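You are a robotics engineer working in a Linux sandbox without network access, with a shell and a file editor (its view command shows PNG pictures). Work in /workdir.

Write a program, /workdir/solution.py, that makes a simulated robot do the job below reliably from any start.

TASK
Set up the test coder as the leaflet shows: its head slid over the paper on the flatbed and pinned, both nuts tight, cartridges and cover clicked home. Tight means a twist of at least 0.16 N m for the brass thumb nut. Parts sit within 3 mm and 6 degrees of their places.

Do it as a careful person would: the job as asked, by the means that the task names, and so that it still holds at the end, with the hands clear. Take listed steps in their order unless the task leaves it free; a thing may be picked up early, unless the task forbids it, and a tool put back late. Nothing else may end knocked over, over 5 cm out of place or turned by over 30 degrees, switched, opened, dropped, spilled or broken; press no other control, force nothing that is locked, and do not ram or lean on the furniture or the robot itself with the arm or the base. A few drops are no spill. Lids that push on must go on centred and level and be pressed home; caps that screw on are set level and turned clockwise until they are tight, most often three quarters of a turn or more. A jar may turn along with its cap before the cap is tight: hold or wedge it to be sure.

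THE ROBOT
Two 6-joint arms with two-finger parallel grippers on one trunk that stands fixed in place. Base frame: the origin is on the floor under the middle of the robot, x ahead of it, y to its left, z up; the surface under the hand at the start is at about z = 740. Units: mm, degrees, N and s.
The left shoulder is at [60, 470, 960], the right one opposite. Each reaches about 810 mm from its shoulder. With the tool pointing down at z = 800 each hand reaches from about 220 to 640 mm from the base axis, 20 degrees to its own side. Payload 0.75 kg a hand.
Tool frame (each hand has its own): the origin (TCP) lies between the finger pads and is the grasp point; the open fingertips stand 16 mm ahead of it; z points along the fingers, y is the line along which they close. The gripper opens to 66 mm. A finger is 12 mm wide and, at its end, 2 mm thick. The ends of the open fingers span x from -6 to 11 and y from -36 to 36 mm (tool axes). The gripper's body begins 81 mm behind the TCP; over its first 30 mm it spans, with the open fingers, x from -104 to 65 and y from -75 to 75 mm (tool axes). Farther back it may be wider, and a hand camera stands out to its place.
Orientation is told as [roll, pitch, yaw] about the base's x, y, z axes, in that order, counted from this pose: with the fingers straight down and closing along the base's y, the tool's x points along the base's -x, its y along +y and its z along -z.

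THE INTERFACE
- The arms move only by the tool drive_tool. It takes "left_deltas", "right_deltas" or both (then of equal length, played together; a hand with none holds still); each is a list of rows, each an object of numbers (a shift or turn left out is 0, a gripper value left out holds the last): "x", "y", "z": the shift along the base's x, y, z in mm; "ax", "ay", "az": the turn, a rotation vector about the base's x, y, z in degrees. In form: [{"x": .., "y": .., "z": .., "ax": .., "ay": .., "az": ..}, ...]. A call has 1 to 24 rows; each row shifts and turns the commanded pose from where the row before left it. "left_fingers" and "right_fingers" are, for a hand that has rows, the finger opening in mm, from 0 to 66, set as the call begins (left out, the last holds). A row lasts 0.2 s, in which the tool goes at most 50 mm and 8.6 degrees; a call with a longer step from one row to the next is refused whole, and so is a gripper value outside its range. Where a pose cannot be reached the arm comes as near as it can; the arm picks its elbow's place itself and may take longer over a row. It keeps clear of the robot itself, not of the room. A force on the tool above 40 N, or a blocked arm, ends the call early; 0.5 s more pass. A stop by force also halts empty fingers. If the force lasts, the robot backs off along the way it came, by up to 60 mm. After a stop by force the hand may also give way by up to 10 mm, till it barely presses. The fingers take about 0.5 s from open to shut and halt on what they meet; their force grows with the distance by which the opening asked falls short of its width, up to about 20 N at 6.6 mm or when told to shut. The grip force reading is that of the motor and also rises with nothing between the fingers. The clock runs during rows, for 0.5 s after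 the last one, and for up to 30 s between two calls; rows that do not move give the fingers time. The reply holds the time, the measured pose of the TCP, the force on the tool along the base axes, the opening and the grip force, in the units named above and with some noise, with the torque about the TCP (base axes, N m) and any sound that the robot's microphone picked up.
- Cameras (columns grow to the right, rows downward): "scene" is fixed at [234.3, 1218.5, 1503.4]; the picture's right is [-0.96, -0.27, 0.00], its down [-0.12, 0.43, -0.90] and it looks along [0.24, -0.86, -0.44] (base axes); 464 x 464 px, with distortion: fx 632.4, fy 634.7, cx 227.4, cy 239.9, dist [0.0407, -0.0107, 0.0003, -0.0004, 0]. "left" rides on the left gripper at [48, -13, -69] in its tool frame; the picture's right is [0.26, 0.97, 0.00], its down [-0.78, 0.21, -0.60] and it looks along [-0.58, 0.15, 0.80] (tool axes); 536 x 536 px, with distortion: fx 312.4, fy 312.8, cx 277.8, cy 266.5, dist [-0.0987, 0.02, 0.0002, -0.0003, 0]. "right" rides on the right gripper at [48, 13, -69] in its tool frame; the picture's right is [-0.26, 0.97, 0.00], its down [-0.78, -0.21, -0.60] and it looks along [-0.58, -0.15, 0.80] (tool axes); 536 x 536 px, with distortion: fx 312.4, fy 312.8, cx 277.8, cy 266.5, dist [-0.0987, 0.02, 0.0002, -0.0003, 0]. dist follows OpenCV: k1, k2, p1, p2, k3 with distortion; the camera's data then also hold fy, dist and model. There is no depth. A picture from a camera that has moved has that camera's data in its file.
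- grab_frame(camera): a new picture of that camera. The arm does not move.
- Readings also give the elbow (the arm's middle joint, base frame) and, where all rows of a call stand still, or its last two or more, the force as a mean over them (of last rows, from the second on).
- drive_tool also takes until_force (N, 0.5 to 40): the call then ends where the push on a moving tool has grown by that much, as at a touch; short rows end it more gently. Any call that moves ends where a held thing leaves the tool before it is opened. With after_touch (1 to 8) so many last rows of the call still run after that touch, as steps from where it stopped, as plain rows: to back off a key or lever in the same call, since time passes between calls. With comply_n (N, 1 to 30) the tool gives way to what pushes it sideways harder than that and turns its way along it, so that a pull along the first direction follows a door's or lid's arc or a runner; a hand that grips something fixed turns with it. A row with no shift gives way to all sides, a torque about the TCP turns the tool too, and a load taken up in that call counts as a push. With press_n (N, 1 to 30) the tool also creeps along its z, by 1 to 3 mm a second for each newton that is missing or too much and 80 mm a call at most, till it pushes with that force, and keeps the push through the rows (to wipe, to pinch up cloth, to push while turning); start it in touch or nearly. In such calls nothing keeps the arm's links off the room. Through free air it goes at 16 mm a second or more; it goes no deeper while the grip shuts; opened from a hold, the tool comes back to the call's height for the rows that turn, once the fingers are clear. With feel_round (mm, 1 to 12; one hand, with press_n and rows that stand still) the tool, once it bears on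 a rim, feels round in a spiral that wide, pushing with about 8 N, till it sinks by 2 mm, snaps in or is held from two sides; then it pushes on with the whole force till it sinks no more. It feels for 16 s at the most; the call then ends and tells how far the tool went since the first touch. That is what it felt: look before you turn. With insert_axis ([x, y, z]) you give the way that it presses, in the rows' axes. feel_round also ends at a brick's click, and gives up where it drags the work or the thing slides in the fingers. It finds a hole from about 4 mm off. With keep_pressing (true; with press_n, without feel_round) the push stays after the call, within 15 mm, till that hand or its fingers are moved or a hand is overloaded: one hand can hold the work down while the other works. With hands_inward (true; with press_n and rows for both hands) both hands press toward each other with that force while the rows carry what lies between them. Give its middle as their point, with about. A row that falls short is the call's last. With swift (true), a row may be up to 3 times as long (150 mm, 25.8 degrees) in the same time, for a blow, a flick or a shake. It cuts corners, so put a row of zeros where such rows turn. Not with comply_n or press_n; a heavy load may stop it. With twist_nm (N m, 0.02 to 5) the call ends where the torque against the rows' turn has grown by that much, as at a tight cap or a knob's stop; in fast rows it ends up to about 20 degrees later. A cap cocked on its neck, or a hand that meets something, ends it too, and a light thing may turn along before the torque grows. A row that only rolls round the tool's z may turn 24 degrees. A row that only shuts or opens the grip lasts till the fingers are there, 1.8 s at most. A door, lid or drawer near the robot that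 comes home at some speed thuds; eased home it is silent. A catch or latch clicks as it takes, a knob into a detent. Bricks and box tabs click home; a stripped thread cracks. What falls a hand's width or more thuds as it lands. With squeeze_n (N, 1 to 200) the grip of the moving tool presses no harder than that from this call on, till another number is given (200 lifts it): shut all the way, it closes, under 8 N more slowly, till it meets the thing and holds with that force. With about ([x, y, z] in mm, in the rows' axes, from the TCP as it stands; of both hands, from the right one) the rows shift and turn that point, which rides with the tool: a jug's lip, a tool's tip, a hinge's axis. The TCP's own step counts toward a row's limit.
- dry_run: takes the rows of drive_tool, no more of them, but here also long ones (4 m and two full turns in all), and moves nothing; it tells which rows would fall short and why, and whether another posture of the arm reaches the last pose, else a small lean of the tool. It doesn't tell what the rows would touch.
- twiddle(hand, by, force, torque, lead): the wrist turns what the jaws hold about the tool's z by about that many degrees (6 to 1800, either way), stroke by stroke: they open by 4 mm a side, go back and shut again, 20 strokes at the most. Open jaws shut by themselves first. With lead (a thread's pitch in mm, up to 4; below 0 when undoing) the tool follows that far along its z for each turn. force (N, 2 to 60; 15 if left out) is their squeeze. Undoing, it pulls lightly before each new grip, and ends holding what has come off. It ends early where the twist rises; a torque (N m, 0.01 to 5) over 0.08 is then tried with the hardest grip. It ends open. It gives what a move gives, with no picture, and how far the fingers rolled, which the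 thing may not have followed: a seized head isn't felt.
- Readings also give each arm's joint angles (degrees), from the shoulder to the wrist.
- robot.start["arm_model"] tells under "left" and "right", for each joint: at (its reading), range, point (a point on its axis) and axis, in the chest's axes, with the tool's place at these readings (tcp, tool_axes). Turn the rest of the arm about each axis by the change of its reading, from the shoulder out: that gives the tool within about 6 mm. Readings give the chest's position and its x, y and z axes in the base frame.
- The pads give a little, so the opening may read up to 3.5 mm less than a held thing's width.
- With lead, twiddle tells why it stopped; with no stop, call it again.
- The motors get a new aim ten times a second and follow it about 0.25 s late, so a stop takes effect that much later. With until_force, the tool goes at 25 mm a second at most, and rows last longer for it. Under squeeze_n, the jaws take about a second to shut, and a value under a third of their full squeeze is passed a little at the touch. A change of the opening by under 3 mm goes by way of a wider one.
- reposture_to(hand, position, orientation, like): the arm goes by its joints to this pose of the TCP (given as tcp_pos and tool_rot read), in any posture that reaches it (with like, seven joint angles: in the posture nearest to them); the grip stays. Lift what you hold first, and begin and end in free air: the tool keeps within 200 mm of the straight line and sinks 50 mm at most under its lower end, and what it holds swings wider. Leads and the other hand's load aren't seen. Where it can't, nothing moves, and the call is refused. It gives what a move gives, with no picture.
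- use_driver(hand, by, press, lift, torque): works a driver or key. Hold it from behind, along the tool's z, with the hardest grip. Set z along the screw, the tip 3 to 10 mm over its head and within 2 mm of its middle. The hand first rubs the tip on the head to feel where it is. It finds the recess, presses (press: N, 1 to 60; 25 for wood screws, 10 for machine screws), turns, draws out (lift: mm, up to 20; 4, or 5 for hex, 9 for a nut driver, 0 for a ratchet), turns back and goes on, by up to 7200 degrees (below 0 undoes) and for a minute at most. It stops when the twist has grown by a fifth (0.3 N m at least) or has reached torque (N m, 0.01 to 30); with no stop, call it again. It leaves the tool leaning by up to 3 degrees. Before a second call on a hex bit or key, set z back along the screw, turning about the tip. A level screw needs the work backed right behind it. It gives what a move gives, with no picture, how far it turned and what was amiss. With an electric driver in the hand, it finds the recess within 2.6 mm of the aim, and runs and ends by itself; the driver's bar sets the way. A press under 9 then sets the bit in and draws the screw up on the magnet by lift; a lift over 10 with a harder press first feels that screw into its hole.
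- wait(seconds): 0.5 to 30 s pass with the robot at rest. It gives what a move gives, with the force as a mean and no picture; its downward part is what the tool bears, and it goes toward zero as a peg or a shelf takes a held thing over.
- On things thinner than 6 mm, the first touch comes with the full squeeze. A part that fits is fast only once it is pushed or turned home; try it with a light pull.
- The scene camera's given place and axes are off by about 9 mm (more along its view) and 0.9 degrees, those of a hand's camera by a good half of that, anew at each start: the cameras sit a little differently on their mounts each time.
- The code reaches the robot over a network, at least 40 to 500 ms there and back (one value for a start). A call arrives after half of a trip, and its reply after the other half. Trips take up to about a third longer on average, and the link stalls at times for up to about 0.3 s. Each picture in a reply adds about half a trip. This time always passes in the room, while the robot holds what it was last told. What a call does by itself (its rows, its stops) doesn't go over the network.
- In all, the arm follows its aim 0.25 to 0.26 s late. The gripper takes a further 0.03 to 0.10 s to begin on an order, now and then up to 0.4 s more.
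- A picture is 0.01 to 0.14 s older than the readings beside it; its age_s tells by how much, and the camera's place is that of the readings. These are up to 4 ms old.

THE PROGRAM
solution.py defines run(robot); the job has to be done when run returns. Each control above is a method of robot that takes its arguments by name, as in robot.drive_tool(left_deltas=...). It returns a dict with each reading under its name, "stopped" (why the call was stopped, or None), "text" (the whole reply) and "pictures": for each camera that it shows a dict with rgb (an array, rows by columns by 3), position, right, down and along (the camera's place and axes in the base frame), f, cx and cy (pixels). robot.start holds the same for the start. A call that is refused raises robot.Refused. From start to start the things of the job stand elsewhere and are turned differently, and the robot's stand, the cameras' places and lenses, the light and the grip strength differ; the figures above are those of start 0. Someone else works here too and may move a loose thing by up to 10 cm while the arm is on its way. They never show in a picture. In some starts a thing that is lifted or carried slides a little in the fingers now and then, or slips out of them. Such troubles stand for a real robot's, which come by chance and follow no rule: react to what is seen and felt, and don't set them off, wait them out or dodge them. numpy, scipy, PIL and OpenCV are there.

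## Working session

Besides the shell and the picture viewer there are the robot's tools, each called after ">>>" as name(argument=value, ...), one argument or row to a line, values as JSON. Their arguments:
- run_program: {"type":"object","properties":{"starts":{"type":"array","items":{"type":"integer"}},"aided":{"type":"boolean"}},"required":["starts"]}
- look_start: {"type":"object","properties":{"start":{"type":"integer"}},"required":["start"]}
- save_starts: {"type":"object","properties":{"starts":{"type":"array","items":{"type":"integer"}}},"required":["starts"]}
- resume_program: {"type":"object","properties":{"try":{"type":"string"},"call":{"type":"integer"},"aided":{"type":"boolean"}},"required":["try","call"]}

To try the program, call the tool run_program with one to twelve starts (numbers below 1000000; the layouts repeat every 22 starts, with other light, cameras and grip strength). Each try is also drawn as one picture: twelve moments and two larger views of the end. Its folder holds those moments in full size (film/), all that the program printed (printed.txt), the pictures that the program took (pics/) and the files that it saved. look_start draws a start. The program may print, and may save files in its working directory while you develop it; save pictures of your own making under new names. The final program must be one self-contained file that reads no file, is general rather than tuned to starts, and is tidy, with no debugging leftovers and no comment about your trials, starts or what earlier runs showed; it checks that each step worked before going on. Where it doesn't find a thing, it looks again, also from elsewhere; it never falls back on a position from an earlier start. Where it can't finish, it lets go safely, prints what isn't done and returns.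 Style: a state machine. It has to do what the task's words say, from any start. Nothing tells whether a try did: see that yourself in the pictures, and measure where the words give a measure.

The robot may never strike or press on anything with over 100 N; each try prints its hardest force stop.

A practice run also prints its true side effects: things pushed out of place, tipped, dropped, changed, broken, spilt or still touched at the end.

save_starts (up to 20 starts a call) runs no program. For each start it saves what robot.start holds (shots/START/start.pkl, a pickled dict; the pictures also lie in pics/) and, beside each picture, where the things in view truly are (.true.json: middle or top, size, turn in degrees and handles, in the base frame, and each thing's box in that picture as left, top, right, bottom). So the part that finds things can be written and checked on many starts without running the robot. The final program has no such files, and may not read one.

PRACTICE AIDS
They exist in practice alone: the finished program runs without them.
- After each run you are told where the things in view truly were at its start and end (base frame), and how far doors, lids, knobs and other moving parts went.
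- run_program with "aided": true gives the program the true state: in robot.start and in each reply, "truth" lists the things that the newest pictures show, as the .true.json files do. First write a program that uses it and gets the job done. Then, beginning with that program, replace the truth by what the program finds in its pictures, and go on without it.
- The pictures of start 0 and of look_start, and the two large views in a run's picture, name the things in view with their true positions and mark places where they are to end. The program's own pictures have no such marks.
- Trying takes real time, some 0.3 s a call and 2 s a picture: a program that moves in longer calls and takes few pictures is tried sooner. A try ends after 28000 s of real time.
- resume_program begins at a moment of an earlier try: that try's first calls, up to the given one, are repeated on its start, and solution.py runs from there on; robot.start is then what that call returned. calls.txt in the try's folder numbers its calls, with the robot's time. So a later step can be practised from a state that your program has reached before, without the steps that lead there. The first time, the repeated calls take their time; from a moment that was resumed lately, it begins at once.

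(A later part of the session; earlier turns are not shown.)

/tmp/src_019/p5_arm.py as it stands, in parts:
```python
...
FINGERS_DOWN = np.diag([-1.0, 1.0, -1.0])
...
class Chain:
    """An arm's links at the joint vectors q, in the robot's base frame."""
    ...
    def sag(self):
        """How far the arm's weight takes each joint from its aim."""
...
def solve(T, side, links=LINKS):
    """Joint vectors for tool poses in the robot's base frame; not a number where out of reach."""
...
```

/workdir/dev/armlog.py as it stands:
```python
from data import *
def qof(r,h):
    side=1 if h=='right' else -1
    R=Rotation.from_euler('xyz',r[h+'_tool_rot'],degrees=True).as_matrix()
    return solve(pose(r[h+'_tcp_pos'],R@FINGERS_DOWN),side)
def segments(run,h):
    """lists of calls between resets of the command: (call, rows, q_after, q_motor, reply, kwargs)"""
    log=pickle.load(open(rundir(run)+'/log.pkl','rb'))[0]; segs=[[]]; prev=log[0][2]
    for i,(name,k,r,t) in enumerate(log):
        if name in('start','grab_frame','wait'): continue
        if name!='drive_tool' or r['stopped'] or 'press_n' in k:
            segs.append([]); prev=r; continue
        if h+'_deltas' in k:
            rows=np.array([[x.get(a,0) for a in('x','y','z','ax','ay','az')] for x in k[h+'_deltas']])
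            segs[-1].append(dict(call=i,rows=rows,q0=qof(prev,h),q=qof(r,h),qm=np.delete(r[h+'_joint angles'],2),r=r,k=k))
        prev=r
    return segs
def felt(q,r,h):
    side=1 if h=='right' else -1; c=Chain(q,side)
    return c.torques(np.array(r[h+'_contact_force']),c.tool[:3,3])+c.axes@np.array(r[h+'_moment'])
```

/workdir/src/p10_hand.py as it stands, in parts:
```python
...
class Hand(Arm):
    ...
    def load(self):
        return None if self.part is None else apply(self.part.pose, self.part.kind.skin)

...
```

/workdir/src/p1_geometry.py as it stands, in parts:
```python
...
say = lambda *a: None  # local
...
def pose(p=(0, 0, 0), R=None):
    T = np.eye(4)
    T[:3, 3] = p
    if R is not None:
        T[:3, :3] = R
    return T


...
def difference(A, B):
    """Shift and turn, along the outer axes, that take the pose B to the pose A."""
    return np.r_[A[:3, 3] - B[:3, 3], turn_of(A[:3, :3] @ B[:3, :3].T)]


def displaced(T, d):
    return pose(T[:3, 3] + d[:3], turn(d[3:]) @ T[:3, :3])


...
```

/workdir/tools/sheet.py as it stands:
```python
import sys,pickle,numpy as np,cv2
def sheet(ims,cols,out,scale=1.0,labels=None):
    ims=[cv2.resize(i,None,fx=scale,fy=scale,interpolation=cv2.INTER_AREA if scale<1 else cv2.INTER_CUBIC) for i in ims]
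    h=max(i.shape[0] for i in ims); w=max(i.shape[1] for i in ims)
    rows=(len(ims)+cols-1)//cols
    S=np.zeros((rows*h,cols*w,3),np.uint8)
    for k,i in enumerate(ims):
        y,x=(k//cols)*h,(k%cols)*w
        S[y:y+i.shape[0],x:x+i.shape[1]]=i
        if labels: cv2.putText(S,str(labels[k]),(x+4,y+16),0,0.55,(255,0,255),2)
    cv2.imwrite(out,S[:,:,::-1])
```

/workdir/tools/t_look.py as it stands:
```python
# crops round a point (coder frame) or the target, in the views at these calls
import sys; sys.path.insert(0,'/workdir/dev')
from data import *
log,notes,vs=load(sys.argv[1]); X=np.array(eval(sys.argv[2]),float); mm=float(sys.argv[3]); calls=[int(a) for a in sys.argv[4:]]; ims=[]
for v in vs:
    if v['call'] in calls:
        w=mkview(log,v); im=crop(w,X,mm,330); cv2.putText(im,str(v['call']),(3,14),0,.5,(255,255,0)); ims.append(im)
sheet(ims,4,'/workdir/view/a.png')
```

```bash
cd /workdir; cat tools/t_calls.py; python3 tools/t_calls.py 020_start13 left 559 568 | cut -c1-220;  python3 tools/t_calls.py 020_start13 left 576 583 | cut -c1-220; timeout 100 python3 tools/t_look.py 020_start13 "(150,340,25)" 130 561 573 575 587 599 607
```

```text
import sys; sys.path.insert(0,'/workdir/dev')
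from armlog import *
run,h,a,b=sys.argv[1],sys.argv[2],int(sys.argv[3]),int(sys.argv[4])
log=pickle.load(open(rundir(run)+'/log.pkl','rb'))[0]
np.set_printoptions(precision=1,suppress=True,linewidth=220)
for i in range(a,b+1):
    n,k,r,t=log[i]
    if h+'_tcp_pos' not in r: print(i,n); continue
    rows=k.get(h+'_deltas',[]); s=np.sum([[x.get(c,0) for c in('x','y','z','ax','ay','az')] for x in rows],0) if rows else ''
    print(i,n[:5],len(rows),s,{a:b for a,b in k.items() if 'deltas' not in a},'tcp',np.array(r[h+'_tcp_pos']),'F',np.array(r[h+'_contact_force']),'M',r[h+'_moment'],'w',r[h+'_gripper_width'],'q6 %.0f'%r[h+'_joint angles'][6],(r['stopped'] or '')[:14],r.get('heard') or '')
559 drive 0  {} tcp [ 338.2  471.1 1091.6] F [-0.2  0.4  0.9] M [-0.04, -0.03, 0.02] w 48.9 q6 -1  
560 drive 15 [ 271.8 -271.1 -268.   -18.    15.    69.8] {'left_fingers': 66.0} tcp [605.1 203.6 818.5] F [-13.6   3.9   1.5] M [0.13, 0.12, -0.06] w 65.9 q6 90  
561 grab_frame
562 drive 6 [ -1.5  -6.  -33.2   0.7   0.2  -0.7] {} tcp [604.7 196.8 786.4] F [ 3.8 -2.   0.7] M [0.05, 0.18, -0.06] w 65.9 q6 90  
563 drive 5 [ -5.   -2.1 -12.8  -0.    1.3   0.4] {} tcp [604.2 193.6 787.4] F [-25.3  10.    5.6] M [0.0, -0.23, 0.06] w 65.9 q6 90  
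564 drive 8 [ 0.  -0.1 -4.7  0.3 -0.2 -0.4] {} tcp [602.7 193.9 777.2] F [-1.3  1.4  3.8] M [0.0, 0.22, -0.04] w 65.9 q6 90  
565 drive 5 [ 3.4 -1.1  4.9 -0.6 -0.7  0.2] {} tcp [606.6 191.2 787.4] F [-24.3   9.2   5. ] M [-0.01, -0.2, 0.06] w 65.9 q6 90  
566 drive 2 [0. 0. 0. 0. 0. 0.] {'left_fingers': 0.0} tcp [610.7 189.  799.4] F [-13.8   5.8  17.4] M [0.15, 0.48, -0.05] w 40.0 q6 90  
567 drive 2 [0. 0. 0. 0. 0. 0.] {'left_fingers': 66.0} tcp [611.  188.7 805. ] F [-14.3   5.4   0.7] M [-0.02, -0.22, 0.06] w 66.3 q6 90  
568 drive 8 [10.9  9.3 75.2 -1.4 -2.   0.3] {} tcp [611.6 199.4 835.3] F [ 1.8 -1.1 -2.2] M [-0.13, -0.15, 0.09] w 66.3 q6 89  
576 drive 12 [ -0.7  -0.3 -47.3   0.9   1.3  -0. ] {} tcp [610.  195.9 884.5] F [-19.    7.7  10.2] M [-0.04, -0.21, 0.04] w 66.3 q6 -88  
577 drive 24 [ 0.4 -0.  -7.  -0.1  0.1 -0. ] {} tcp [605.8 197.8 874.6] F [-3.1  0.2  7.7] M [0.13, 0.13, -0.04] w 66.3 q6 -87  
578 drive 2 [-0.1 -0.2 -2.   0.1 -0.1  0. ] {} tcp [606.2 197.6 870.6] F [-2.   0.4  7. ] M [0.17, 0.11, -0.05] w 66.3 q6 -88  
579 drive 24 [ 0.3  4.9 29.4 -1.6  2.3 -0.7] {} tcp [602.8 201.6 871.1] F [-5.   1.9  4.5] M [-0.03, -0.19, 0.06] w 66.3 q6 -88  
580 drive 13 [ -0.2  -5.1 -33.9   1.6  -2.2   0.8] {} tcp [597.8 199.4 810.9] F [16.7 -6.6 -1.6] M [-0.03, 0.18, -0.06] w 66.3 q6 -90  
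581 drive 24 [ 4.  -1.8 16.  -0.6 -1.3  0.1] {} tcp [596.2 208.2 873.3] F [-3.9  1.4  4.9] M [0.11, 0.03, 0.01] w 66.3 q6 -88  
582 drive 2 [0. 0. 0. 0. 0. 0.] {'left_fingers': 0.0} tcp [596.9 207.7 874.7] F [-7.4  2.6  5.2] M [-0.06, -0.15, 0.07] w 0.0 q6 -88  
583 drive 2 [0. 0. 0. 0. 0. 0.] {'left_fingers': 66.0} tcp [598.6 207.1 884.7] F [-17.1   5.5   5.1] M [-0.03, -0.17, 0.06] w 65.7 q6 -89  
```

View /workdir/view/a.png

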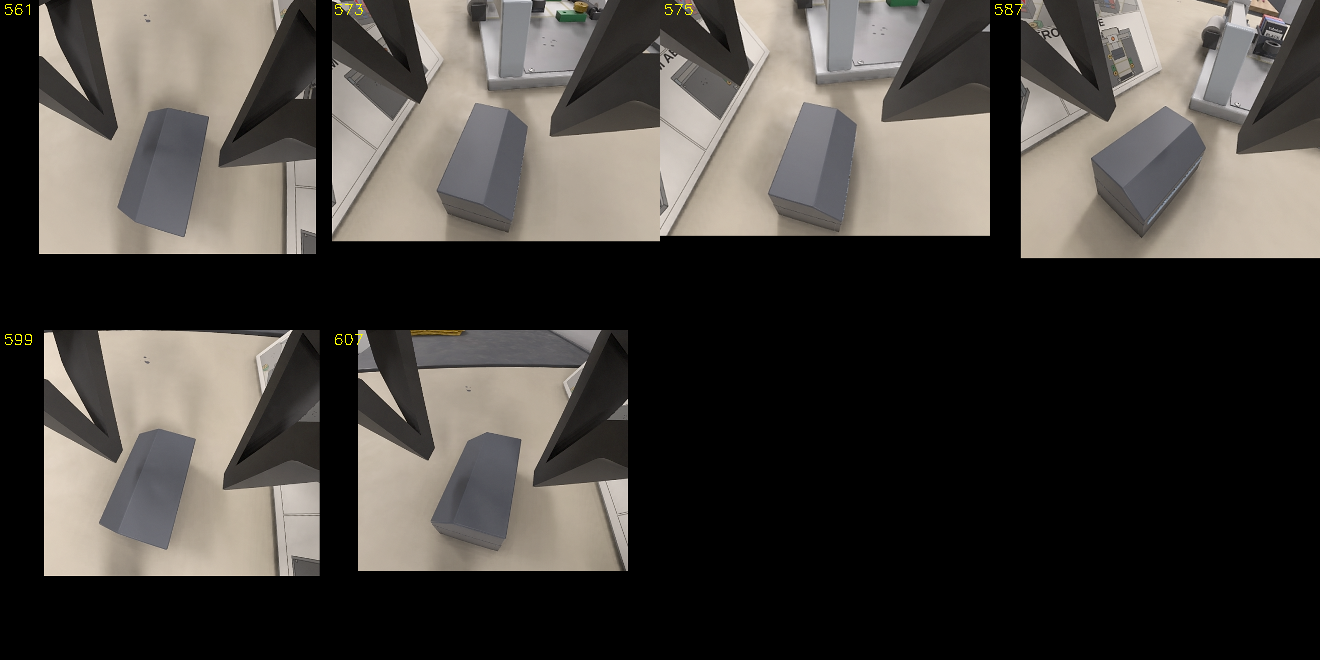

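```bash
cd /workdir; cat > tools/t_joints.py <<'E'
import sys,pickle; import numpy as np
np.set_printoptions(precision=1,suppress=True,linewidth=220)
run,h,a,b=sys.argv[1],sys.argv[2],int(sys.argv[3]),int(sys.argv[4])
log=pickle.load(open('/workdir/runs/'+run+'/log.pkl','rb'))[0]
for i in range(a,b+1):
    n,k,r,t=log[i]
    if h+'_tcp_pos' not in r: continue
    print(i,len(k.get(h+'_deltas',[])),r['time_s'],np.array(r[h+'_joint angles']),np.array(r[h+'_tcp_pos']),np.array(r[h+'_contact_force']),[l[:90] for l in r['text'].split('\n') if not l.startswith(('left','right','chest','time_s'))])
E
python3 tools/t_joints.py 020_start13 left 560 592;  python3 tools/t_joints.py 020_start4 left 375 384
```

```text
560 15 1173.7 [20.4 64.6  0.  30.5 17.4 82.8 90. ] [605.1 203.6 818.5] [-13.6   3.9   1.5] []
562 6 1176.1 [21.2 68.3  0.  29.  17.  80.7 89.8] [604.7 196.8 786.4] [ 3.8 -2.   0.7] []
563 5 1177.8 [21.4 68.5  0.  28.6 17.3 80.7 90.1] [604.2 193.6 787.4] [-25.3  10.    5.6] []
564 8 1180.2 [21.6 68.8  0.  29.8 17.  79.5 89.9] [602.7 193.9 777.2] [-1.3  1.4  3.8] []
565 5 1181.9 [21.6 68.4  0.  28.6 17.3 79.8 89.8] [606.6 191.2 787.4] [-24.3   9.2   5. ] []
566 2 1183.8 [21.4 68.2  0.  26.8 17.9 80.7 90.3] [610.7 189.  799.4] [-13.8   5.8  17.4] []
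567 2 1185.8 [21.4 67.6  0.  27.  18.  80.8 90.3] [611.  188.7 805. ] [-14.3   5.4   0.7] []
568 8 1188.1 [20.3 60.9  0.  34.8 18.7 78.4 88.6] [611.6 199.4 835.3] [ 1.8 -1.1 -2.2] []
569 2 1189.2 [20.2 60.9  0.  34.7 18.7 78.5 88.6] [611.7 199.7 835.6] [ 1.2 -0.5 -2.3] []
570 7 1191.4 [20.2 55.8  0.  38.3 19.2 78.3 88.7] [608.2 199.6 870.8] [-6.9  2.1 -1.7] []
571 24 1198.8 [ 21.   65.6   0.   17.6  16.8  91.7 -79. ] [611.  196.4 875.6] [-22.8   8.   12.1] []
572 3 1200.1 [ 21.3  66.    0.   19.   16.   90.6 -88. ] [610.  196.4 862.6] [-19.6   7.5   9.3] []
574 6 1208.2 [ 21.3  65.6   0.   15.7  15.9  92.9 -87.9] [611.4 195.9 884.1] [-23.6   8.4  11.3] []
576 12 1209.9 [ 21.3  65.4   0.   16.   16.   93.1 -87.9] [610.  195.9 884.5] [-19.    7.7  10.2] []
577 24 1210.9 [ 21.1  68.1   0.   12.5  16.6  95.9 -87.4] [605.8 197.8 874.6] [-3.1  0.2  7.7] []
578 2 1212.0 [ 21.1  68.4   0.   12.6  16.7  95.6 -87.5] [606.2 197.6 870.6] [-2.   0.4  7. ] []
579 24 1213.0 [ 20.7  67.8   0.   13.8  17.3  96.5 -87.7] [602.8 201.6 871.1] [-5.   1.9  4.5] []
580 13 1216.3 [ 21.6  64.8   0.   31.2  15.7  83.  -89.9] [597.8 199.4 810.9] [16.7 -6.6 -1.6] []
581 24 1217.5 [ 19.7  68.3   0.   12.8  19.4  99.5 -87.6] [596.2 208.2 873.3] [-3.9  1.4  4.9] []
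582 2 1219.1 [ 19.7  67.4   0.   14.3  19.5  98.6 -88. ] [596.9 207.7 874.7] [-7.4  2.6  5.2] []
583 2 1220.6 [ 19.7  65.3   0.   16.7  19.4  97.2 -88.6] [598.6 207.1 884.7] [-17.1   5.5   5.1] []
584 2 1221.8 [ 19.7  65.3   0.   16.7  19.4  97.2 -88.6] [598.6 207.  884.9] [-15.8   5.9   4.9] []
585 24 1228.3 [ 19.4  65.9   0.   14.9  20.4  99.4 -88.6] [595.4 208.8 888.4] [-10.4   3.4   4.8] []
586 5 1230.1 [ 18.9  56.    0.   42.1  22.   79.6 -71.4] [593.5 209.2 850.7] [15.8 -5.7 -2.2] []
588 24 1236.3 [23.4 52.2  0.  56.9 11.6 58.2 46.9] [598.8 199.9 806.8] [-0.6  1.6  1.8] []
589 10 1239.1 [26.2 57.5  0.  46.9  6.2 65.1 92.5] [600.5 182.6 801.1] [-8.8  2.6  7.8] []
590 8 1241.4 [25.9 58.5  0.  46.4  6.3 64.4 92.8] [604.  183.6 794.1] [-0.8 -1.2  8.4] []
591 11 1244.4 [25.9 58.4  0.  46.7  6.3 63.9 92.6] [604.5 183.6 793.8] [-0.6 -0.7 11.7] []
592 14 1248.0 [25.9 58.1  0.  47.3  6.5 63.5 92.5] [604.1 184.  793.7] [-3.3  0.4 11.4] []
375 4 746.5 [  33.2   66.4    0.    29.1   14.2   48.8 -159.3] [637.6  48.  838.8] [-11.5   7.2   2.3] []
377 6 748.7 [  34.    66.6    0.    33.6   15.1   43.6 -159.3] [630.7  41.  814.8] [-4.3  4.2 10.5] []
378 6 750.5 [  34.1   67.4    0.    32.1   14.5   43.4 -158.9] [634.5  40.2 815.7] [-12.6   9.7   9. ] []
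379 13 753.7 [  34.1   67.1    0.    32.9   14.2   42.4 -159.7] [635.5  39.7 815.9] [-2.5  3.1 11.4] []
380 11 756.5 [  34.1   67.     0.    33.2   14.6   42.2 -160.4] [635.   39.5 815.9] [ 6.8 -2.3 13.9] []
381 15 760.1 [  34.2   66.9    0.    33.4   14.3   42.1 -160.7] [634.7  39.8 815.6] [-1.7  4.1 12.7] []
382 2 761.4 [  34.2   66.9    0.    33.4   14.3   42.1 -160.7] [634.7  39.8 815.6] [-2.   3.5 13.6] []
383 2 762.8 [  34.2   66.9    0.    33.3   14.4   42.1 -160.6] [634.7  39.8 815.6] [-3.   4.4 13.6] []
384 7 764.8 [  32.1   64.9    0.    30.4   14.9   47.4 -161.8] [647.4  56.8 851.1] [-0.2 -0.9 -4.3] []
```

```bash
cd /workdir; cat > tools/t_cmd.py <<'E'
import sys; sys.path.insert(0,'/workdir/dev')
from data import *
def chain(run,h):
    log=pickle.load(open('/workdir/runs/'+run+'/log.pkl','rb'))[0]; side=1 if h=='right' else -1
    def meas(r): return pose(r[h+'_tcp_pos'],Rotation.from_euler('xyz',r[h+'_tool_rot'],degrees=True).as_matrix()@FINGERS_DOWN)
    C=meas(log[0][2])
    for i,(n,k,r,t) in enumerate(log):
        if n!='drive_tool': continue
        for x in k.get(h+'_deltas',[]): C=displaced(C,np.array([x.get(c,0) for c in('x','y','z','ax','ay','az')]))
        if r['stopped'] and h+'_deltas' in k: C=meas(r)
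        if h+'_deltas' in k: yield i,len(k[h+'_deltas']),C,meas(r),solve(C,side),np.delete(r[h+'_joint angles'],2),r
if __name__=='__main__':
  run,h,a,b=sys.argv[1],sys.argv[2],int(sys.argv[3]),int(sys.argv[4])
  for i,n,C,T,qc,q,r in chain(run,h):
    if a<=i<=b: print(i,n,'cmd',C[:3,3],'off',T[:3,3]-C[:3,3],'qcmd',qc[:3],'q',q[:3],'span %.1f'%np.linalg.norm(C[:3,3]-199.8*C[:3,2]-(60,470*(1 if h=='left' else -1),960)))
E
python3 tools/t_cmd.py 020_start13 left 540 612
```

```text
560 15 cmd [609. 199. 818.] off [-3.9  4.6  0.5] qcmd [20.5 67.4 25. ] q [20.4 64.6 30.5] span 601.6
562 6 cmd [607.5 193.  784.8] off [-2.8  3.8  1.6] qcmd [21.3 71.7 22.6] q [21.2 68.3 29. ] span 603.0
563 5 cmd [602.5 190.9 772. ] off [ 1.7  2.7 15.4] qcmd [21.5 72.4 23.7] q [21.4 68.5 28.6] span 602.3
564 8 cmd [602.6 190.8 767.3] off [0.1 3.1 9.9] qcmd [21.6 72.9 23.5] q [21.6 68.8 29.8] span 602.5
565 5 cmd [605.9 189.7 772.2] off [ 0.7  1.5 15.2] qcmd [21.5 73.  22.4] q [21.6 68.4 28.6] span 603.0
566 2 cmd [605.9 189.7 772.2] off [ 4.8 -0.7 27.2] qcmd [21.5 73.  22.4] q [21.4 68.2 26.8] span 603.0
567 2 cmd [605.9 189.7 772.2] off [ 5.1 -1.  32.8] qcmd [21.5 73.  22.4] q [21.4 67.6 27. ] span 603.0
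568 8 cmd [616.8 199.  847.4] off [ -5.2   0.4 -12.1] qcmd [20.1  nan  nan] q [20.3 60.9 34.8] span 606.5
569 2 cmd [616.8 199.  847.4] off [ -5.1   0.7 -11.8] qcmd [20.1  nan  nan] q [20.2 60.9 34.7] span 606.5
570 7 cmd [612.5 197.9 879.4] off [-4.3  1.7 -8.6] qcmd [20.2 61.9 24.6] q [20.2 55.8 38.3] span 601.8
571 24 cmd [606.1 196.3 825. ] off [ 4.9  0.1 50.6] qcmd [21.4 61.3 35.5] q [21.  65.6 17.6] span 592.4
572 3 cmd [605.7 196.4 822.6] off [ 4.3 -0.  40. ] qcmd [21.4 61.6 35.5] q [21.3 66.  19. ] span 592.4
574 6 cmd [605.5 181.8 829.3] off [ 5.9 14.1 54.8] qcmd [25.1 54.7 47.3] q [21.3 65.6 15.7] span 576.2
576 12 cmd [604.8 181.5 782. ] off [  5.2  14.4 102.5] qcmd [25.2 59.8 46.3] q [21.3 65.4 16. ] span 577.7
577 24 cmd [605.2 181.4 775.1] off [ 0.6 16.4 99.5] qcmd [25.2 60.6 46.1] q [21.1 68.1 12.5] span 578.1
578 2 cmd [605.1 181.2 773.1] off [ 1.1 16.4 97.5] qcmd [25.3 60.8 46.2] q [21.1 68.4 12.6] span 577.9
579 24 cmd [605.4 186.1 802.5] off [-2.6 15.5 68.6] qcmd [23.9 59.3 43.4] q [20.7 67.8 13.8] span 582.3
580 13 cmd [605.2 181.  768.6] off [-7.4 18.4 42.3] qcmd [25.3 61.3 46.1] q [21.6 64.8 31.2] span 578.1
581 24 cmd [609.2 179.2 784.6] off [-13.   29.   88.7] qcmd [25.3 59.7 46.3] q [19.7 68.3 12.8] span 577.7
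582 2 cmd [609.2 179.2 784.6] off [-12.3  28.5  90.1] qcmd [25.3 59.7 46.3] q [19.7 67.4 14.3] span 577.7
583 2 cmd [609.2 179.2 784.6] off [-10.6  27.9 100.1] qcmd [25.3 59.7 46.3] q [19.7 65.3 16.7] span 577.7
584 2 cmd [609.2 179.2 784.6] off [-10.6  27.8 100.3] qcmd [25.3 59.7 46.3] q [19.7 65.3 16.7] span 577.7
585 24 cmd [611.2 192.4 836.4] off [-15.8  16.4  52. ] qcmd [24.2 60.4 34.3] q [19.4 65.9 14.9] span 593.7
586 5 cmd [611.  191.5 827.8] off [-17.5  17.7  22.9] qcmd [24.6 59.2 38.2] q [18.9 56.  42.1] span 589.3
588 24 cmd [616.2 180.2 770.1] off [-17.4  19.7  36.7] qcmd [23.1  nan  nan] q [23.4 52.2 56.9] span 624.6
589 10 cmd [618.  174.9 752.9] off [-17.5   7.7  48.2] qcmd [22.3  nan  nan] q [26.2 57.5 46.9] span 622.4
590 8 cmd [618.6 174.7 744.1] off [-14.6   8.9  50. ] qcmd [22.2  nan  nan] q [25.9 58.5 46.4] span 623.0
591 11 cmd [618.5 173.9 739.7] off [-14.    9.7  54.1] qcmd [22.3  nan  nan] q [25.9 58.4 46.7] span 623.4
592 14 cmd [618.5 173.9 739.7] off [-14.4  10.1  54. ] qcmd [22.3  nan  nan] q [25.9 58.1 47.3] span 623.4
593 2 cmd [618.5 173.9 739.7] off [-14.4  10.   55.7] qcmd [22.3  nan  nan] q [25.8 58.2 46.8] span 623.4
594 2 cmd [618.5 173.9 739.7] off [-14.5  10.3  53.9] qcmd [22.3  nan  nan] q [25.8 58.3 46.9] span 623.4
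595 7 cmd [626. 175. 821.] off [-21.7  18.2  15.2] qcmd [22. nan nan] q [25.1 53.7 47.6] span 618.5
596 2 cmd [626. 175. 821.] off [-21.5  18.2  16. ] qcmd [22. nan nan] q [25.1 53.6 47.5] span 618.5
597 7 cmd [622.1 176.1 864.9] off [-18.7  19.2  15.6] qcmd [22.2  nan  nan] q [25.1 50.4 45.4] span 619.4
598 5 cmd [621.3 180.9 784.6] off [-18.9  19.3  36.6] qcmd [21.1  nan  nan] q [24.2 56.3 45.1] span 624.3
600 2 cmd [621.3 180.9 784.6] off [-18.8  19.3  36.6] qcmd [21.1  nan  nan] q [24.2 56.3 45.1] span 624.3
601 7 cmd [619.9 181.2 843.5] off [-19.7  19.5  16.6] qcmd [21.2  nan  nan] q [24.1 54.  42. ] span 624.2
602 13 cmd [491.1 143.1 927.5] off [-13.9  17.   26.8] qcmd [37.2  nan  nan] q [36.9 35.4 57.8] span 607.7
604 7 cmd [392.2 142.8 929. ] off [-11.3  17.   31.2] qcmd [38.7 48.2 45.6] q [38.  31.1 66.7] span 578.9
606 13 cmd [607.1 172.2 782.7] off [-19.5  18.6  37. ] qcmd [26.3  nan  nan] q [29.7 62.9 32. ] span 637.7
608 6 cmd [604.7 176.8 742.2] off [-18.4  17.9  37.8] qcmd [25.9  nan  nan] q [29.4 66.6 32.1] span 638.9
609 4 cmd [611.2 176.7 752.4] off [-22.1  19.2  19.7] qcmd [25.8  nan  nan] q [29.2 66.9 32.9] span 637.1
610 3 cmd [611.7 175.7 752.6] off [-22.4  19.9  20. ] qcmd [25.7  nan  nan] q [29.2 66.8 33.1] span 636.7
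611 2 cmd [611.7 175.7 752.6] off [-22.6  19.9  20.6] qcmd [25.7  nan  nan] q [29.1 66.4 33.8] span 636.7
```

```bash
cd /workdir; python3 - <<'E'
import pickle
log=pickle.load(open('runs/020_start13/log.pkl','rb'))[0]
for c in (566,577,579): print(c,[l[:200] for l in log[c][2]['text'].split('\n') if not l.startswith(('right_','left_','chest'))], [k for k in log[c][2] if not k.startswith(('left_','right_'))], log[c][1]['left_deltas'][:2])
E
cat > /tmp/a.py <<'E'
import pickle,glob,re,numpy as np
np.set_printoptions(precision=1,suppress=True,linewidth=220)
rows=[]
for d in sorted(glob.glob('/workdir/runs/0[12][0-9]_*')):
    if int(d.split('/')[-1][:3]) not in (17,18,19,20): continue
    try: log=pickle.load(open(d+'/log.pkl','rb'))[0]
    except Exception as e: continue
    for l in open(d+'/say.txt'):
        m=re.match(r'\[(\d+)\]\s+pick miss3 \[(.*?)\]',l)
        if m:
            c=int(m.group(1)); n,k,r,t=log[c]; h='left' if 'left_deltas' in k else 'right'
            q=r[h+'_joint angles']
            if q[1]>56 or q[3]<45: rows.append((q[1],q[3],d.split('/')[-1],c,h,np.array(m.group(2).split(),float)))
for r in sorted(rows): print(*r)
E
python3 /tmp/a.py
```

```text
566 ['time_s: 1183.8', "left joints allow a turn about the tool's z of: [260.0, -80.0]"] ['stopped', 'text', 'time_s', "left joints allow a turn about the tool's z of", 'chest position', 'chest axes', 'truth', 'pictures'] [{'x': 0.0, 'y': 0.0, 'z': 0.0, 'ax': 0.0, 'ay': 0.0, 'az': 0.0}, {'x': 0.0, 'y': 0.0, 'z': 0.0, 'ax': 0.0, 'ay': 0.0, 'az': 0.0}]
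577 ['time_s: 1210.9', 'left hand out of reach, approached as far as the arm can: row 1 (row 1: joint 2 at its end (1 is at the shoulder); short by 29.0 mm and 2.0 degrees)', "left joints allow a turn about the tool's z of: [80.0, -260.0]"] ['stopped', 'text', 'time_s', 'left hand out of reach, approached as far as the arm can', "left joints allow a turn about the tool's z of", 'chest position', 'chest axes', 'truth', 'pictures'] [{'x': 1.9423, 'y': 3.7815, 'z': 37.5579, 'ax': -1.7726, 'ay': 0.9224, 'az': -0.931}, {'x': 1.9423, 'y': 3.7815, 'z': 37.5579, 'ax': -1.7726, 'ay': 0.9224, 'az': -0.931}]
579 ['time_s: 1213.0', 'left hand out of reach, approached as far as the arm can: row 1 (row 1: joint 2 at its end (1 is at the shoulder); short by 23.0 mm and 2.0 degrees)', "left joints allow a turn about the tool's z of: [80.0, -260.0]"] ['stopped', 'text', 'time_s', 'left hand out of reach, approached as far as the arm can', "left joints allow a turn about the tool's z of", 'chest position', 'chest axes', 'truth', 'pictures'] [{'x': -0.4478, 'y': 4.9729, 'z': 32.876, 'ax': -1.5089, 'ay': 2.1708, 'az': -0.9454}, {'x': -0.4478, 'y': 4.9729, 'z': 32.876, 'ax': -1.5089, 'ay': 2.1708, 'az': -0.9454}]
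56.1 46.1 020_start6 493 right [-1.5 -1.8 -2.6]
56.3 52.1 019_start9 593 right [-1.  -0.4 -2.7]
56.4 49.5 020_start13 627 right [-0.9  0.6  2.3]
56.6 50.2 020_start6 575 right [-0.8 -2.6 -2.4]
56.7 63.5 020_start3 379 right [0.1 1.8 0.7]
56.9 50.1 020_start17 513 right [0.2 0.4 0.8]
57.0 49.6 020_start3 403 left [-0.8  0.1 -1.2]
57.0 50.2 019_start17 473 right [-0.  -0.6 -0.8]
57.0 58.8 019_start17 222 left [1.1 0.1 0.6]
57.6 48.2 020_start16 516 left [-0.1 -0.  -0.3]
57.9 48.5 020_start0 105 right [-0.  -0.1 -0.5]
58.3 52.4 020_start3 64 right [ 1.3 -0.5  1.5]
58.4 46.7 020_start13 591 left [ 5.3 -7.9 21. ]
59.4 48.4 020_start2 531 right [0.9 0.2 0.1]
59.6 39.6 019_start1 393 right [ 0.8 -1.2  1.8]
59.6 50.6 019_start9 36 left [ 0.5  1.7 -0.1]
59.6 51.6 020_start15 172 right [-1.  -0.6 -1.1]
60.3 52.3 020_start6 62 right [-0.  -0.5  0.2]
60.7 38.1 020_start7 470 right [ 1.1  0.4 -0.3]
61.0 56.5 019_start1 309 right [0.7 0.5 0.8]
61.2 47.7 020_start3 202 right [ 1.3 -0.6  1.1]
62.0 39.5 020_start13 498 right [ 1.  -0.3  1.4]
62.1 39.3 020_start17 419 left [0.6 0.3 1.3]
62.2 45.6 020_start0 87 right [-0.1  1.1 -0. ]
62.3 39.2 019_start17 384 left [-0.9  1.3 -1. ]
62.3 44.7 020_start13 199 right [-1.2  0.9 -1.2]
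62.6 45.4 020_start18 212 left [ 0.9  1.2 -0.2]
63.2 45.8 020_start18 56 left [ 0.1 -0.3  0.6]
63.4 42.6 020_start16 477 left [ 1.2 -1.   1. ]
63.6 44.5 019_start8 187 right [1.  0.8 0.3]
63.7 42.7 020_start7 60 right [ 0.5 -0.1 -0.6]
64.0 41.9 020_start16 329 left [ 1.3 -0.1  0.1]
64.0 42.5 019_start11 196 right [-0.7  1.1  0.1]
64.2 41.2 019_start12 60 right [1.3 0.8 2.5]
64.8 31.2 020_start13 580 left [-9.6 14.9 36.4]
64.8 41.0 020_start14 70 right [-1.2 -0.1 -1. ]
64.9 40.7 020_start7 495 left [-2.6  0.8 -1.2]
65.1 38.1 020_start16 89 left [-1.3  2.8 -2.5]
65.3 50.5 019_start1 174 right [ 1.7 -0.2  1.5]
65.7 37.3 020_start15 522 left [ 0.8 -0.2  0.2]
65.8 40.8 020_start2 459 right [-1.  -0.6  0.4]
66.0 42.3 018_start10 191 right [ 0.7 -0.7  0.5]
66.8 33.1 020_start13 610 left [-0.3 -0.5  0.7]
66.9 39.2 020_start6 516 left [ 0.2 -0.3  0.4]
67.0 32.6 020_start4 440 left [ 6.7 -2.  21.3]
67.0 33.2 020_start4 380 left [12.3  7.1 19. ]
67.1 34.1 020_start4 404 left [ 8.6 -1.2 23.9]
67.1 45.8 020_start16 65 left [-1.5 -0.5 -0.8]
67.2 46.6 020_start2 64 right [ 0.1 -0.7 -0.7]
67.5 31.9 020_start4 392 left [10.9  1.1 21.2]
67.6 31.4 020_start4 476 left [ 5.1 -5.3 20.5]
67.7 43.0 020_start3 487 right [-1.2  0.6 -2.6]
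67.9 31.4 020_start4 428 left [11.8  6.5 17.2]
68.0 30.7 020_start4 452 left [10.6  2.7 19.7]
68.0 31.1 020_start4 416 left [ 9.8  3.4 16.3]
68.3 35.8 020_start3 362 right [-1.2 -0.7 -1.7]
68.4 45.0 020_start15 61 right [ 1.1 -0.4  0.7]
68.5 29.4 020_start4 464 left [ 9.7 -1.3 22.1]
68.8 29.8 020_start13 564 left [0.9 0.3 4. ]
69.5 36.0 020_start7 356 left [0.  0.1 1.2]
```

```bash
cd /workdir; cat > /tmp/a.py <<'E'
import sys; sys.path.insert(0,'/workdir/tools')
from t_cmd import *
def show(run,h,a,b):
    side=1 if h=='right' else -1
    R=[x for x in chain(run,h)]
    ref=[x for x in R if x[0]<a and x[5][2]>50][-40:]
    off=np.median([difference(Chain(q-Chain(q,side).sag(),side).tool,C) for i,n,C,T,qc,q,r in ref],0)
    print('offset',off, np.std([difference(Chain(q-Chain(q,side).sag(),side).tool,C) for i,n,C,T,qc,q,r in ref],0))
    for i,n,C,T,qc,q,r in R:
        if a<=i<=b:
            C=displaced(C,off); print(i,n,'off',T[:3,3]-C[:3,3],'qcmd',solve(C,side)[:3],'q',q[:3],'sag',Chain(q,side).sag()[1:3],'bypose',solve(T,side)[:3])
show('020_start13','left',560,570)
show('020_start4','left',373,384)
show('020_start7','left',350,358)
E
python3 /tmp/a.py; grep -c "out of reach" runs/020_*/say.txt; python3 - <<'E'
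import pickle,glob
for d in sorted(glob.glob('/workdir/runs/0[12][0-9]_*')):
    try: log=pickle.load(open(d+'/log.pkl','rb'))[0]
    except Exception: continue
    x=[(i,l[:150]) for i,(n,k,r,t) in enumerate(log) for l in r.get('text','').split('\n') if l.startswith(('left hand','right hand'))]
    if x: print(d[-12:],len(x),x[0])
E
```

```text
offset [ 1.2  0.2 15.8 -1.3 -0.3  0.1] [2.2 1.7 6.8 0.5 0.9 0.3]
560 15 off [ -5.    4.5 -15.3] qcmd [20.1 65.9 25.3] q [20.4 64.6 30.5] sag [1.5 0.5] bypose [20.4 64.6 30.4]
562 6 off [ -4.    3.6 -14.3] qcmd [20.8 69.4 24.4] q [21.2 68.3 29. ] sag [1.5 0.5] bypose [21.2 68.3 29.1]
563 5 off [ 0.5  2.6 -0.5] qcmd [21.1 69.9 25.9] q [21.4 68.5 28.6] sag [1.5 0.5] bypose [21.4 68.3 28.8]
564 8 off [-1.  3. -6.] qcmd [21.2 70.3 25.9] q [21.6 68.8 29.8] sag [1.5 0.5] bypose [21.6 68.8 29.7]
565 5 off [-0.5  1.4 -0.6] qcmd [21.  70.4 24.8] q [21.6 68.4 28.6] sag [1.5 0.5] bypose [21.6 68.4 28.6]
566 2 off [ 3.6 -0.8 11.4] qcmd [21.  70.4 24.8] q [21.4 68.2 26.8] sag [1.5 0.5] bypose [21.4 68.2 26.9]
567 2 off [ 3.9 -1.1 17. ] qcmd [21.  70.4 24.8] q [21.4 67.6 27. ] sag [1.5 0.5] bypose [21.4 67.6 27.2]
568 8 off [ -6.4   0.3 -28. ] qcmd [19.7  nan  nan] q [20.3 60.9 34.8] sag [1.5 0.5] bypose [20.3 60.9 34.8]
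569 2 off [ -6.3   0.6 -27.7] qcmd [19.7  nan  nan] q [20.2 60.9 34.7] sag [1.5 0.5] bypose [20.3 60.9 34.8]
570 7 off [ -5.5   1.6 -24.4] qcmd [19.8 61.6 22.4] q [20.2 55.8 38.3] sag [1.4 0.5] bypose [20.2 55.7 38.5]
offset [-0.3 -0.5 12.8 -0.8  0.5  0.4] [2.  1.  3.5 0.9 0.8 0.3]
374 24 off [ -2.6   4.  -13.9] qcmd [29.9 56.  39.6] q [30.1 58.2 36.6] sag [1.5 0.5] bypose [30.1 58.2 36.5]
375 4 off [ -1.4   3.4 -16.6] qcmd [32.9 63.2 33.8] q [33.2 66.4 29.1] sag [1.5 0.6] bypose [33.2 66.5 29. ]
377 6 off [ 3.9  5.9 -5.2] qcmd [34.3 64.7 37.2] q [34.  66.6 33.6] sag [1.5 0.5] bypose [34.  66.7 33.5]
378 6 off [ 6.5  8.3 -5.1] qcmd [34.5 65.  36.7] q [34.1 67.4 32.1] sag [1.5 0.5] bypose [34.  67.3 32.3]
379 13 off [11.2  7.7  5.2] qcmd [34.7 65.5 37.5] q [34.1 67.1 32.9] sag [1.5 0.5] bypose [34.1 67.2 32.6]
380 11 off [12.8  8.9  8.5] qcmd [34.9 65.7 37.6] q [34.1 67.  33.2] sag [1.5 0.5] bypose [34.1 67.1 32.9]
381 15 off [12.1  8.6  8.4] qcmd [34.9 65.7 37.6] q [34.2 66.9 33.4] sag [1.5 0.5] bypose [34.2 66.9 33.4]
382 2 off [12.1  8.6  8.4] qcmd [34.9 65.7 37.6] q [34.2 66.9 33.4] sag [1.5 0.5] bypose [34.1 66.8 33.5]
383 2 off [12.1  8.6  8.4] qcmd [34.9 65.7 37.6] q [34.2 66.9 33.3] sag [1.5 0.5] bypose [34.1 66.8 33.5]
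384 7 off [ -4.7   1.8 -39.3] qcmd [31.7 60.5 33.6] q [32.1 64.9 30.4] sag [1.5 0.6] bypose [32.1 65.  30.3]
offset [ 1.9 -0.1  9.2 -0.1 -1.1  0.1] [1.8 1.  4.9 0.5 1.2 0.4]
351 23 off [-6.1  0.9 -6.4] qcmd [32.6 65.  37.1] q [32.3 65.  38.2] sag [1.5 0.5] bypose [32.3 64.9 38.3]
353 6 off [ -6.4   5.8 -13. ] qcmd [34.1 68.5 34.6] q [33.5 68.4 37. ] sag [1.5 0.5] bypose [33.5 68.4 37. ]
354 5 off [ -6.5   3.4 -12.5] qcmd [34.7 68.9 34.4] q [34.3 69.  36.3] sag [1.5 0.5] bypose [34.3 69.  36.5]
355 5 off [-3.4  3.7 -8.4] qcmd [34.9 69.2 35.2] q [34.3 69.5 36. ] sag [1.5 0.5] bypose [34.3 69.5 36.1]
356 4 off [ -7.5   5.3 -23.9] qcmd [35.2 67.8 35.5] q [34.6 69.5 36. ] sag [1.5 0.5] bypose [34.6 69.5 36.1]
357 4 off [ -7.1   5.4 -24.9] qcmd [35.2 67.8 35.5] q [34.6 69.4 36.5] sag [1.5 0.5] bypose [34.7 69.3 36.6]
358 2 off [ -7.9   4.3 -24.3] qcmd [35.2 67.8 35.5] q [34.8 69.2 36.7] sag [1.5 0.5] bypose [34.8 69.2 36.7]
runs/020_start0/say.txt:0
runs/020_start13/say.txt:0
runs/020_start14/say.txt:0
runs/020_start15/say.txt:0
runs/020_start16/say.txt:0
runs/020_start17/say.txt:0
runs/020_start18/say.txt:0
runs/020_start2/say.txt:0
runs/020_start3/say.txt:0
runs/020_start4/say.txt:0
runs/020_start6/say.txt:0
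runs/020_start7/say.txt:0
/013_start12 2 (140, 'right hand out of reach, approached as far as the arm can: row 1 (row 1: joint 6 at its end (1 is at the shoulder); short by 7.0 mm and 1.0 degrees)')
s/019_start9 2 (280, 'right hand out of reach, approached as far as the arm can: row 12 (row 12: joint 6 at its end (1 is at the shoulder); short by 1.0 mm and 5.0 degrees)')
/020_start13 7 (567, 'left hand out of reach, approached as far as the arm can: row 1 (row 1: the arm is stretched; short by 0.0 mm and 3.0 degrees)')
/020_start15 23 (68, "right hand out of reach, approached as far as the arm can: row 8 (row 8: the arm would meet the robot's body; short by 11.0 mm and 4.0 degrees)")
/020_start16 1 (379, "left hand out of reach, approached as far as the arm can: row 2 (row 2: the arm would meet the robot's body; short by 20.0 mm and 5.0 degrees)")
s/020_start4 1 (407, 'left hand out of reach, approached as far as the arm can: row 1 (row 1: the arm is stretched; short by 0.0 mm and 4.0 degrees)')
```

```bash
cd /workdir; python3 - <<'E'
import pickle,glob,numpy as np
np.set_printoptions(precision=0,suppress=True,linewidth=220)
for d in ('020_start15','020_start16','020_start13'):
    log=pickle.load(open('runs/'+d+'/log.pkl','rb'))[0]
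    for i,(n,k,r,t) in enumerate(log):
        for l in r.get('text','').split('\n'):
            if l.startswith(('left hand','right hand')):
                h=l.split()[0]; print(d[-7:],i,len(k[h+'_deltas']),'dt %.1f'%(r['time_s']-log[i-1][2]['time_s']),np.array(r[h+'_joint angles']),np.array(r[h+'_tcp_pos']),l[l.find(': row')+2:][:110].replace(' (1 is at the shoulder)',''))
E
sed -n '/^\[5[0-9]\] FETCH/,/^\[14[0-9]\]/p' runs/020_start15/say.txt | grep -v -E "orient|STATE" | head -50 | cut -c1-170
```

```text
start15 68 10 dt 2.4 [ 74.  33.   0. 100. -64.  52. -58.] [324. -48. 842.] row 8 (row 8: the arm would meet the robot's body; short by 11.0 mm and 4.0 degrees)
[54] FETCH paper guide right cost 10.5 7.6 direct width 22 lean 45 [174.7 -65.3   8. ] 
[57]    sees paper guide 0.84 0.85 136 [-0.   0.1 -0.1  0.   0.1  0.8]
[61]   pick miss3 [ 1.1 -0.4  0.7] tight [-9.8 -5.6  4.1]
[62]   shut 21.0 of 22
[63]    held  0.57 115 [-0.3 -0.   0.7  0.  -0.   0. ] foot [-0.1 -0.  -0.1]
[65] FIT paper guide cost 2.8 lean 45 q [ 73.8  40.6  99.2 -70.7  47.2 -56.1]
[74]   TRY paper guide None miss [-5.8 -9.4 34.3] slid [ -7.3 -15.7  33.5] 0.5
[75]     pushed [-10.4 -22.7  63.4] -2.1
[76]     pushed [-12.4 -26.4  93. ] -1.8
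[77]     pushed [-12.9 -25.7 122. ] -1.3
[83]   TRY paper guide [0.6 0.8 0. ] miss [-1.1 -4.5 23.1] slid [-2.8 -8.3 22.8] 1.1
[84]     pushed [ -5.4 -18.4  38.7] -1.3
[85]     pushed [ -7.1 -23.1  53.3] -2.4
[86]     pushed [ -8.1 -25.4  68.4] -1.9
[92]   TRY paper guide [-0.6 -0.8  0. ] miss [ -4.9 -16.5  37.1] slid [ -4.6 -17.1  39.9] 2.5
[93]     pushed [ -2.7 -21.3  74.5] -2.3
[94]     pushed [ -2.2 -22.5 108.4] -2.1
[95]     pushed [ -1.  -21.9 141.8] -3.0
[102]   TRY paper guide None miss [ 1.  -4.3 31.2] slid [ 0.9 -6.8 31. ] 0.2
[103]     pushed [  1.8 -10.1  56.8] -2.8
[104]     pushed [ 3.  -9.9 81.4] -3.3
[105]     pushed [  2.8 -10.6 105. ] -2.7
[111]   TRY paper guide [-0.6  0.8  0. ] miss [ 1.8 -6.2 43.9] slid [ 2.2 -9.5 46. ] 2.2
[112]     pushed [  7.3 -15.9  83.7] -3.7
[113]     pushed [  9.2 -19.1 116.1] -3.5
[114]     pushed [ 11.  -20.5 148.3] -2.9
[121]   TRY paper guide [ 0.6 -0.8  0. ] miss [ 3.2 -1.7 25.6] slid [ 2.9 -1.4 26.3] -0.2
[122]     pushed [-0.5 -0.9 40.6] -4.1
[123]     pushed [-1.4 -0.4 57.1] -2.2
[124]     pushed [-1.   0.5 72.7] -2.1
[130]   TRY paper guide None miss [ 0.5  1.8 34.1] slid [-0.8 -0.7 32. ] 0.3
[131]     pushed [-1.  -0.3 57.3] -2.2
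[132]     pushed [-0.8 -0.8 81.5] -2.7
[133]     pushed [ -1.   -0.2 105.9] -1.3
[134] TROUBLE the right paper guide does not go in
[135] REST cost 4.6 [  24.7 -469.3    0.     0.     0.    40. ] lean 45
[141]   set down [ 0.8 -0.7 -0.1]Traceback (most recent call last):
  File "<stdin>", line 8, in <module>
KeyError: 'time_s'
```

```bash
cd /workdir; python3 - <<'E'
import pickle,glob,numpy as np
np.set_printoptions(precision=0,suppress=True,linewidth=220)
for d in ('020_start15','020_start16','020_start13'):
    log=pickle.load(open('runs/'+d+'/log.pkl','rb'))[0]
    for i,(n,k,r,t) in enumerate(log):
        for l in r.get('text','').split('\n'):
            if l.startswith(('left hand','right hand')) and (d[-2:]!='15' or i<90):
                h=l.split()[0]; print(d[-7:],i,len(k[h+'_deltas']),np.array(r[h+'_joint angles']),np.array(r[h+'_tcp_pos']),l[l.find(': row')+2:][:210].replace(' (1 is at the shoulder)',''))
E
python3 tools/t_joints.py 020_start15 right 64 78 | cut -c1-150;  python3 tools/t_joints.py 020_start16 left 377 382 | cut -c1-150; python3 -c "
import pickle;s=pickle.load(open('/workdir/runs/020_start15/log.pkl','rb'))[0][0][2];print([k for k in s]);print(s['arm_model'].keys())"; ls view | head -30
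```

```text
start15 68 10 [ 74.  33.   0. 100. -64.  52. -58.] [324. -48. 842.] row 8 (row 8: the arm would meet the robot's body; short by 11.0 mm and 4.0 degrees)
start15 70 8 [ 74.  33.   0. 100. -64.  52. -58.] [324. -48. 842.] row 1 (row 1: the arm would meet the robot's body; short by 4.0 mm and 1.0 degrees)
start15 72 10 [ 74.  33.   0. 100. -63.  52. -57.] [324. -52. 839.] row 4 (row 4: the arm would meet the robot's body; short by 4.0 mm and 1.0 degrees)
start15 73 12 [ 74.  32.   0. 100. -63.  52. -57.] [324. -52. 844.] row 7 (row 7: the arm would meet the robot's body; short by 3.0 mm and 1.0 degrees)
start15 74 23 [ 74.  32.   0. 101. -63.  52. -52.] [323. -57. 844.] row 3 (row 3: the arm would meet the robot's body; short by 15.0 mm and 1.0 degrees)
start15 81 15 [ 73.  34.   0.  98. -60.  52. -70.] [329. -50. 834.] row 11 (row 11: the arm would meet the robot's body; short by 4.0 mm and 0.0 degrees)
start15 82 10 [ 73.  34.   0.  98. -60.  52. -70.] [329. -50. 834.] row 4 (row 4: the arm would meet the robot's body; short by 3.0 mm and 0.0 degrees)
start15 83 13 [ 73.  34.   0.  98. -60.  53. -69.] [329. -51. 834.] row 3 (row 3: the arm would meet the robot's body; short by 10.0 mm and 0.0 degrees)
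start16 379 4 [ 70.  39.   0.  96. -62.  38. -62.] [338.  18. 791.] row 2 (row 2: the arm would meet the robot's body; short by 20.0 mm and 5.0 degrees)
start13 567 2 [21. 68.  0. 27. 18. 81. 90.] [611. 189. 805.] row 1 (row 1: the arm is stretched; short by 0.0 mm and 3.0 degrees)
start13 574 6 [ 21.  66.   0.  16.  16.  93. -88.] [611. 196. 884.] row 1 (row 1: joint 2 at its end; short by 11.0 mm and 1.0 degrees)
start13 576 12 [ 21.  65.   0.  16.  16.  93. -88.] [610. 196. 884.] row 1 (row 1: joint 2 at its end; short by 29.0 mm and 3.0 degrees)
start13 577 24 [ 21.  68.   0.  12.  17.  96. -87.] [606. 198. 875.] row 1 (row 1: joint 2 at its end; short by 29.0 mm and 2.0 degrees)
start13 579 24 [ 21.  68.   0.  14.  17.  96. -88.] [603. 202. 871.] row 1 (row 1: joint 2 at its end; short by 23.0 mm and 2.0 degrees)
start13 581 24 [ 20.  68.   0.  13.  19. 100. -88.] [596. 208. 873.] row 2 (row 2: joint 2 at its end; short by 15.0 mm and 2.0 degrees)
start13 585 24 [ 19.  66.   0.  15.  20.  99. -89.] [595. 209. 888.] row 1 (row 1: joint 2 at its end; short by 27.0 mm and 3.0 degrees)
64 7 165.4 [23.1 61.8  0.  53.3 46.6 60.1 83.8] [ 565.8 -117.2  771.4] [ 9.4  4.8 -6.6] []
66 24 171.8 [55.8  9.2  0.  83.  15.  84.6 34.4] [ 252.3  -95.4 1042.8] [4.  7.1 0.6] []
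67 24 177.3 [ 74.2  19.1   0.   99.8 -45.4  63.8 -41.2] [300.9 -87.7 926.3] [-1.7 -2.3  1.8] []
68 10 179.7 [ 74.3  32.8   0.   99.7 -63.6  51.5 -58.1] [324.4 -47.7 841.7] [-1.2 -3.8  1.5] []
70 8 181.3 [ 74.3  32.8   0.   99.7 -63.6  51.5 -58.1] [324.5 -47.6 841.6] [-1.1 -2.6  2.8] []
72 10 183.5 [ 74.2  32.8   0.  100.1 -63.   51.9 -57.1] [323.6 -51.6 839.4] [1.3 3.8 0.5] []
73 12 185.6 [ 74.2  32.1   0.  100.3 -63.2  51.9 -57.1] [324.3 -51.9 844.4] [-0.2 -0.1  2.6] []
74 23 187.0 [ 74.2  31.9   0.  101.  -62.9  52.5 -52.2] [323.1 -57.2 843.6] [1.4 3.1 0.5] []
75 7 189.2 [ 74.2  27.6   0.  101.1 -59.2  55.4 -52. ] [321.4 -63.9 874.4] [ 0.1  1.  -2.1] []
76 7 191.4 [ 74.2  23.8   0.  100.5 -56.5  58.1 -50.7] [320.4 -67.7 904.8] [ 0.8 -0.2 -1.8] []
77 7 193.5 [ 74.2  20.8   0.   98.8 -54.2  60.6 -49. ] [320.7 -67.5 934.6] [ 1.   3.9 -1.3] []
78 24 199.1 [ 74.2  26.6   0.  102.9 -56.5  55.7 -36.9] [313.9 -76.1 868.8] [-0.2 -0.8  0.7] []
377 0 780.1 [ -0.1 -15.5   0.   99.2   0.2  95.1  -0.6] [ 339.4  469.6 1098.2] [ 0.1  0.2 -0.2] []
378 24 785.7 [ 67.2  36.6   0.   96.2 -59.5  39.8 -59.2] [360.8  37.6 809.8] [-1.2  4.2  3.7] []
379 4 786.9 [ 70.1  39.3   0.   95.6 -62.   37.7 -62.1] [338.   17.7 790.8] [-1.5  5.6  2.6] []
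381 7 789.6 [ 69.5  45.2   0.   91.  -63.5  34.3 -67.1] [343.3  -1.2 758.6] [-2.5  5.8  2.9] []
382 5 791.3 [ 69.5  46.5   0.   89.6 -62.4  34.2 -68.4] [343.2  -4.7 751.6] [-1.6  6.   3.6] []
['stopped', 'text', 'time_s', 'left_tcp_pos', 'left_tool_rot', 'left_contact_force', 'left_moment', 'left_gripper_width', 'left_grip_force', 'left_joint angles', 'left_elbow', 'right_tcp_pos', 'right_tool_rot', 'right_contact_force', 'right_moment', 'right_gripper_width', 'right_grip_force', 'right_joint angles', 'right_elbow', 'chest position', 'chest axes', 'truth', 'pictures', 'arm_model']
dict_keys(['left', 'right'])
a.png
all_left.png
all_right.png
all_scene.png
b.png
c.png
left.png
right.png
```

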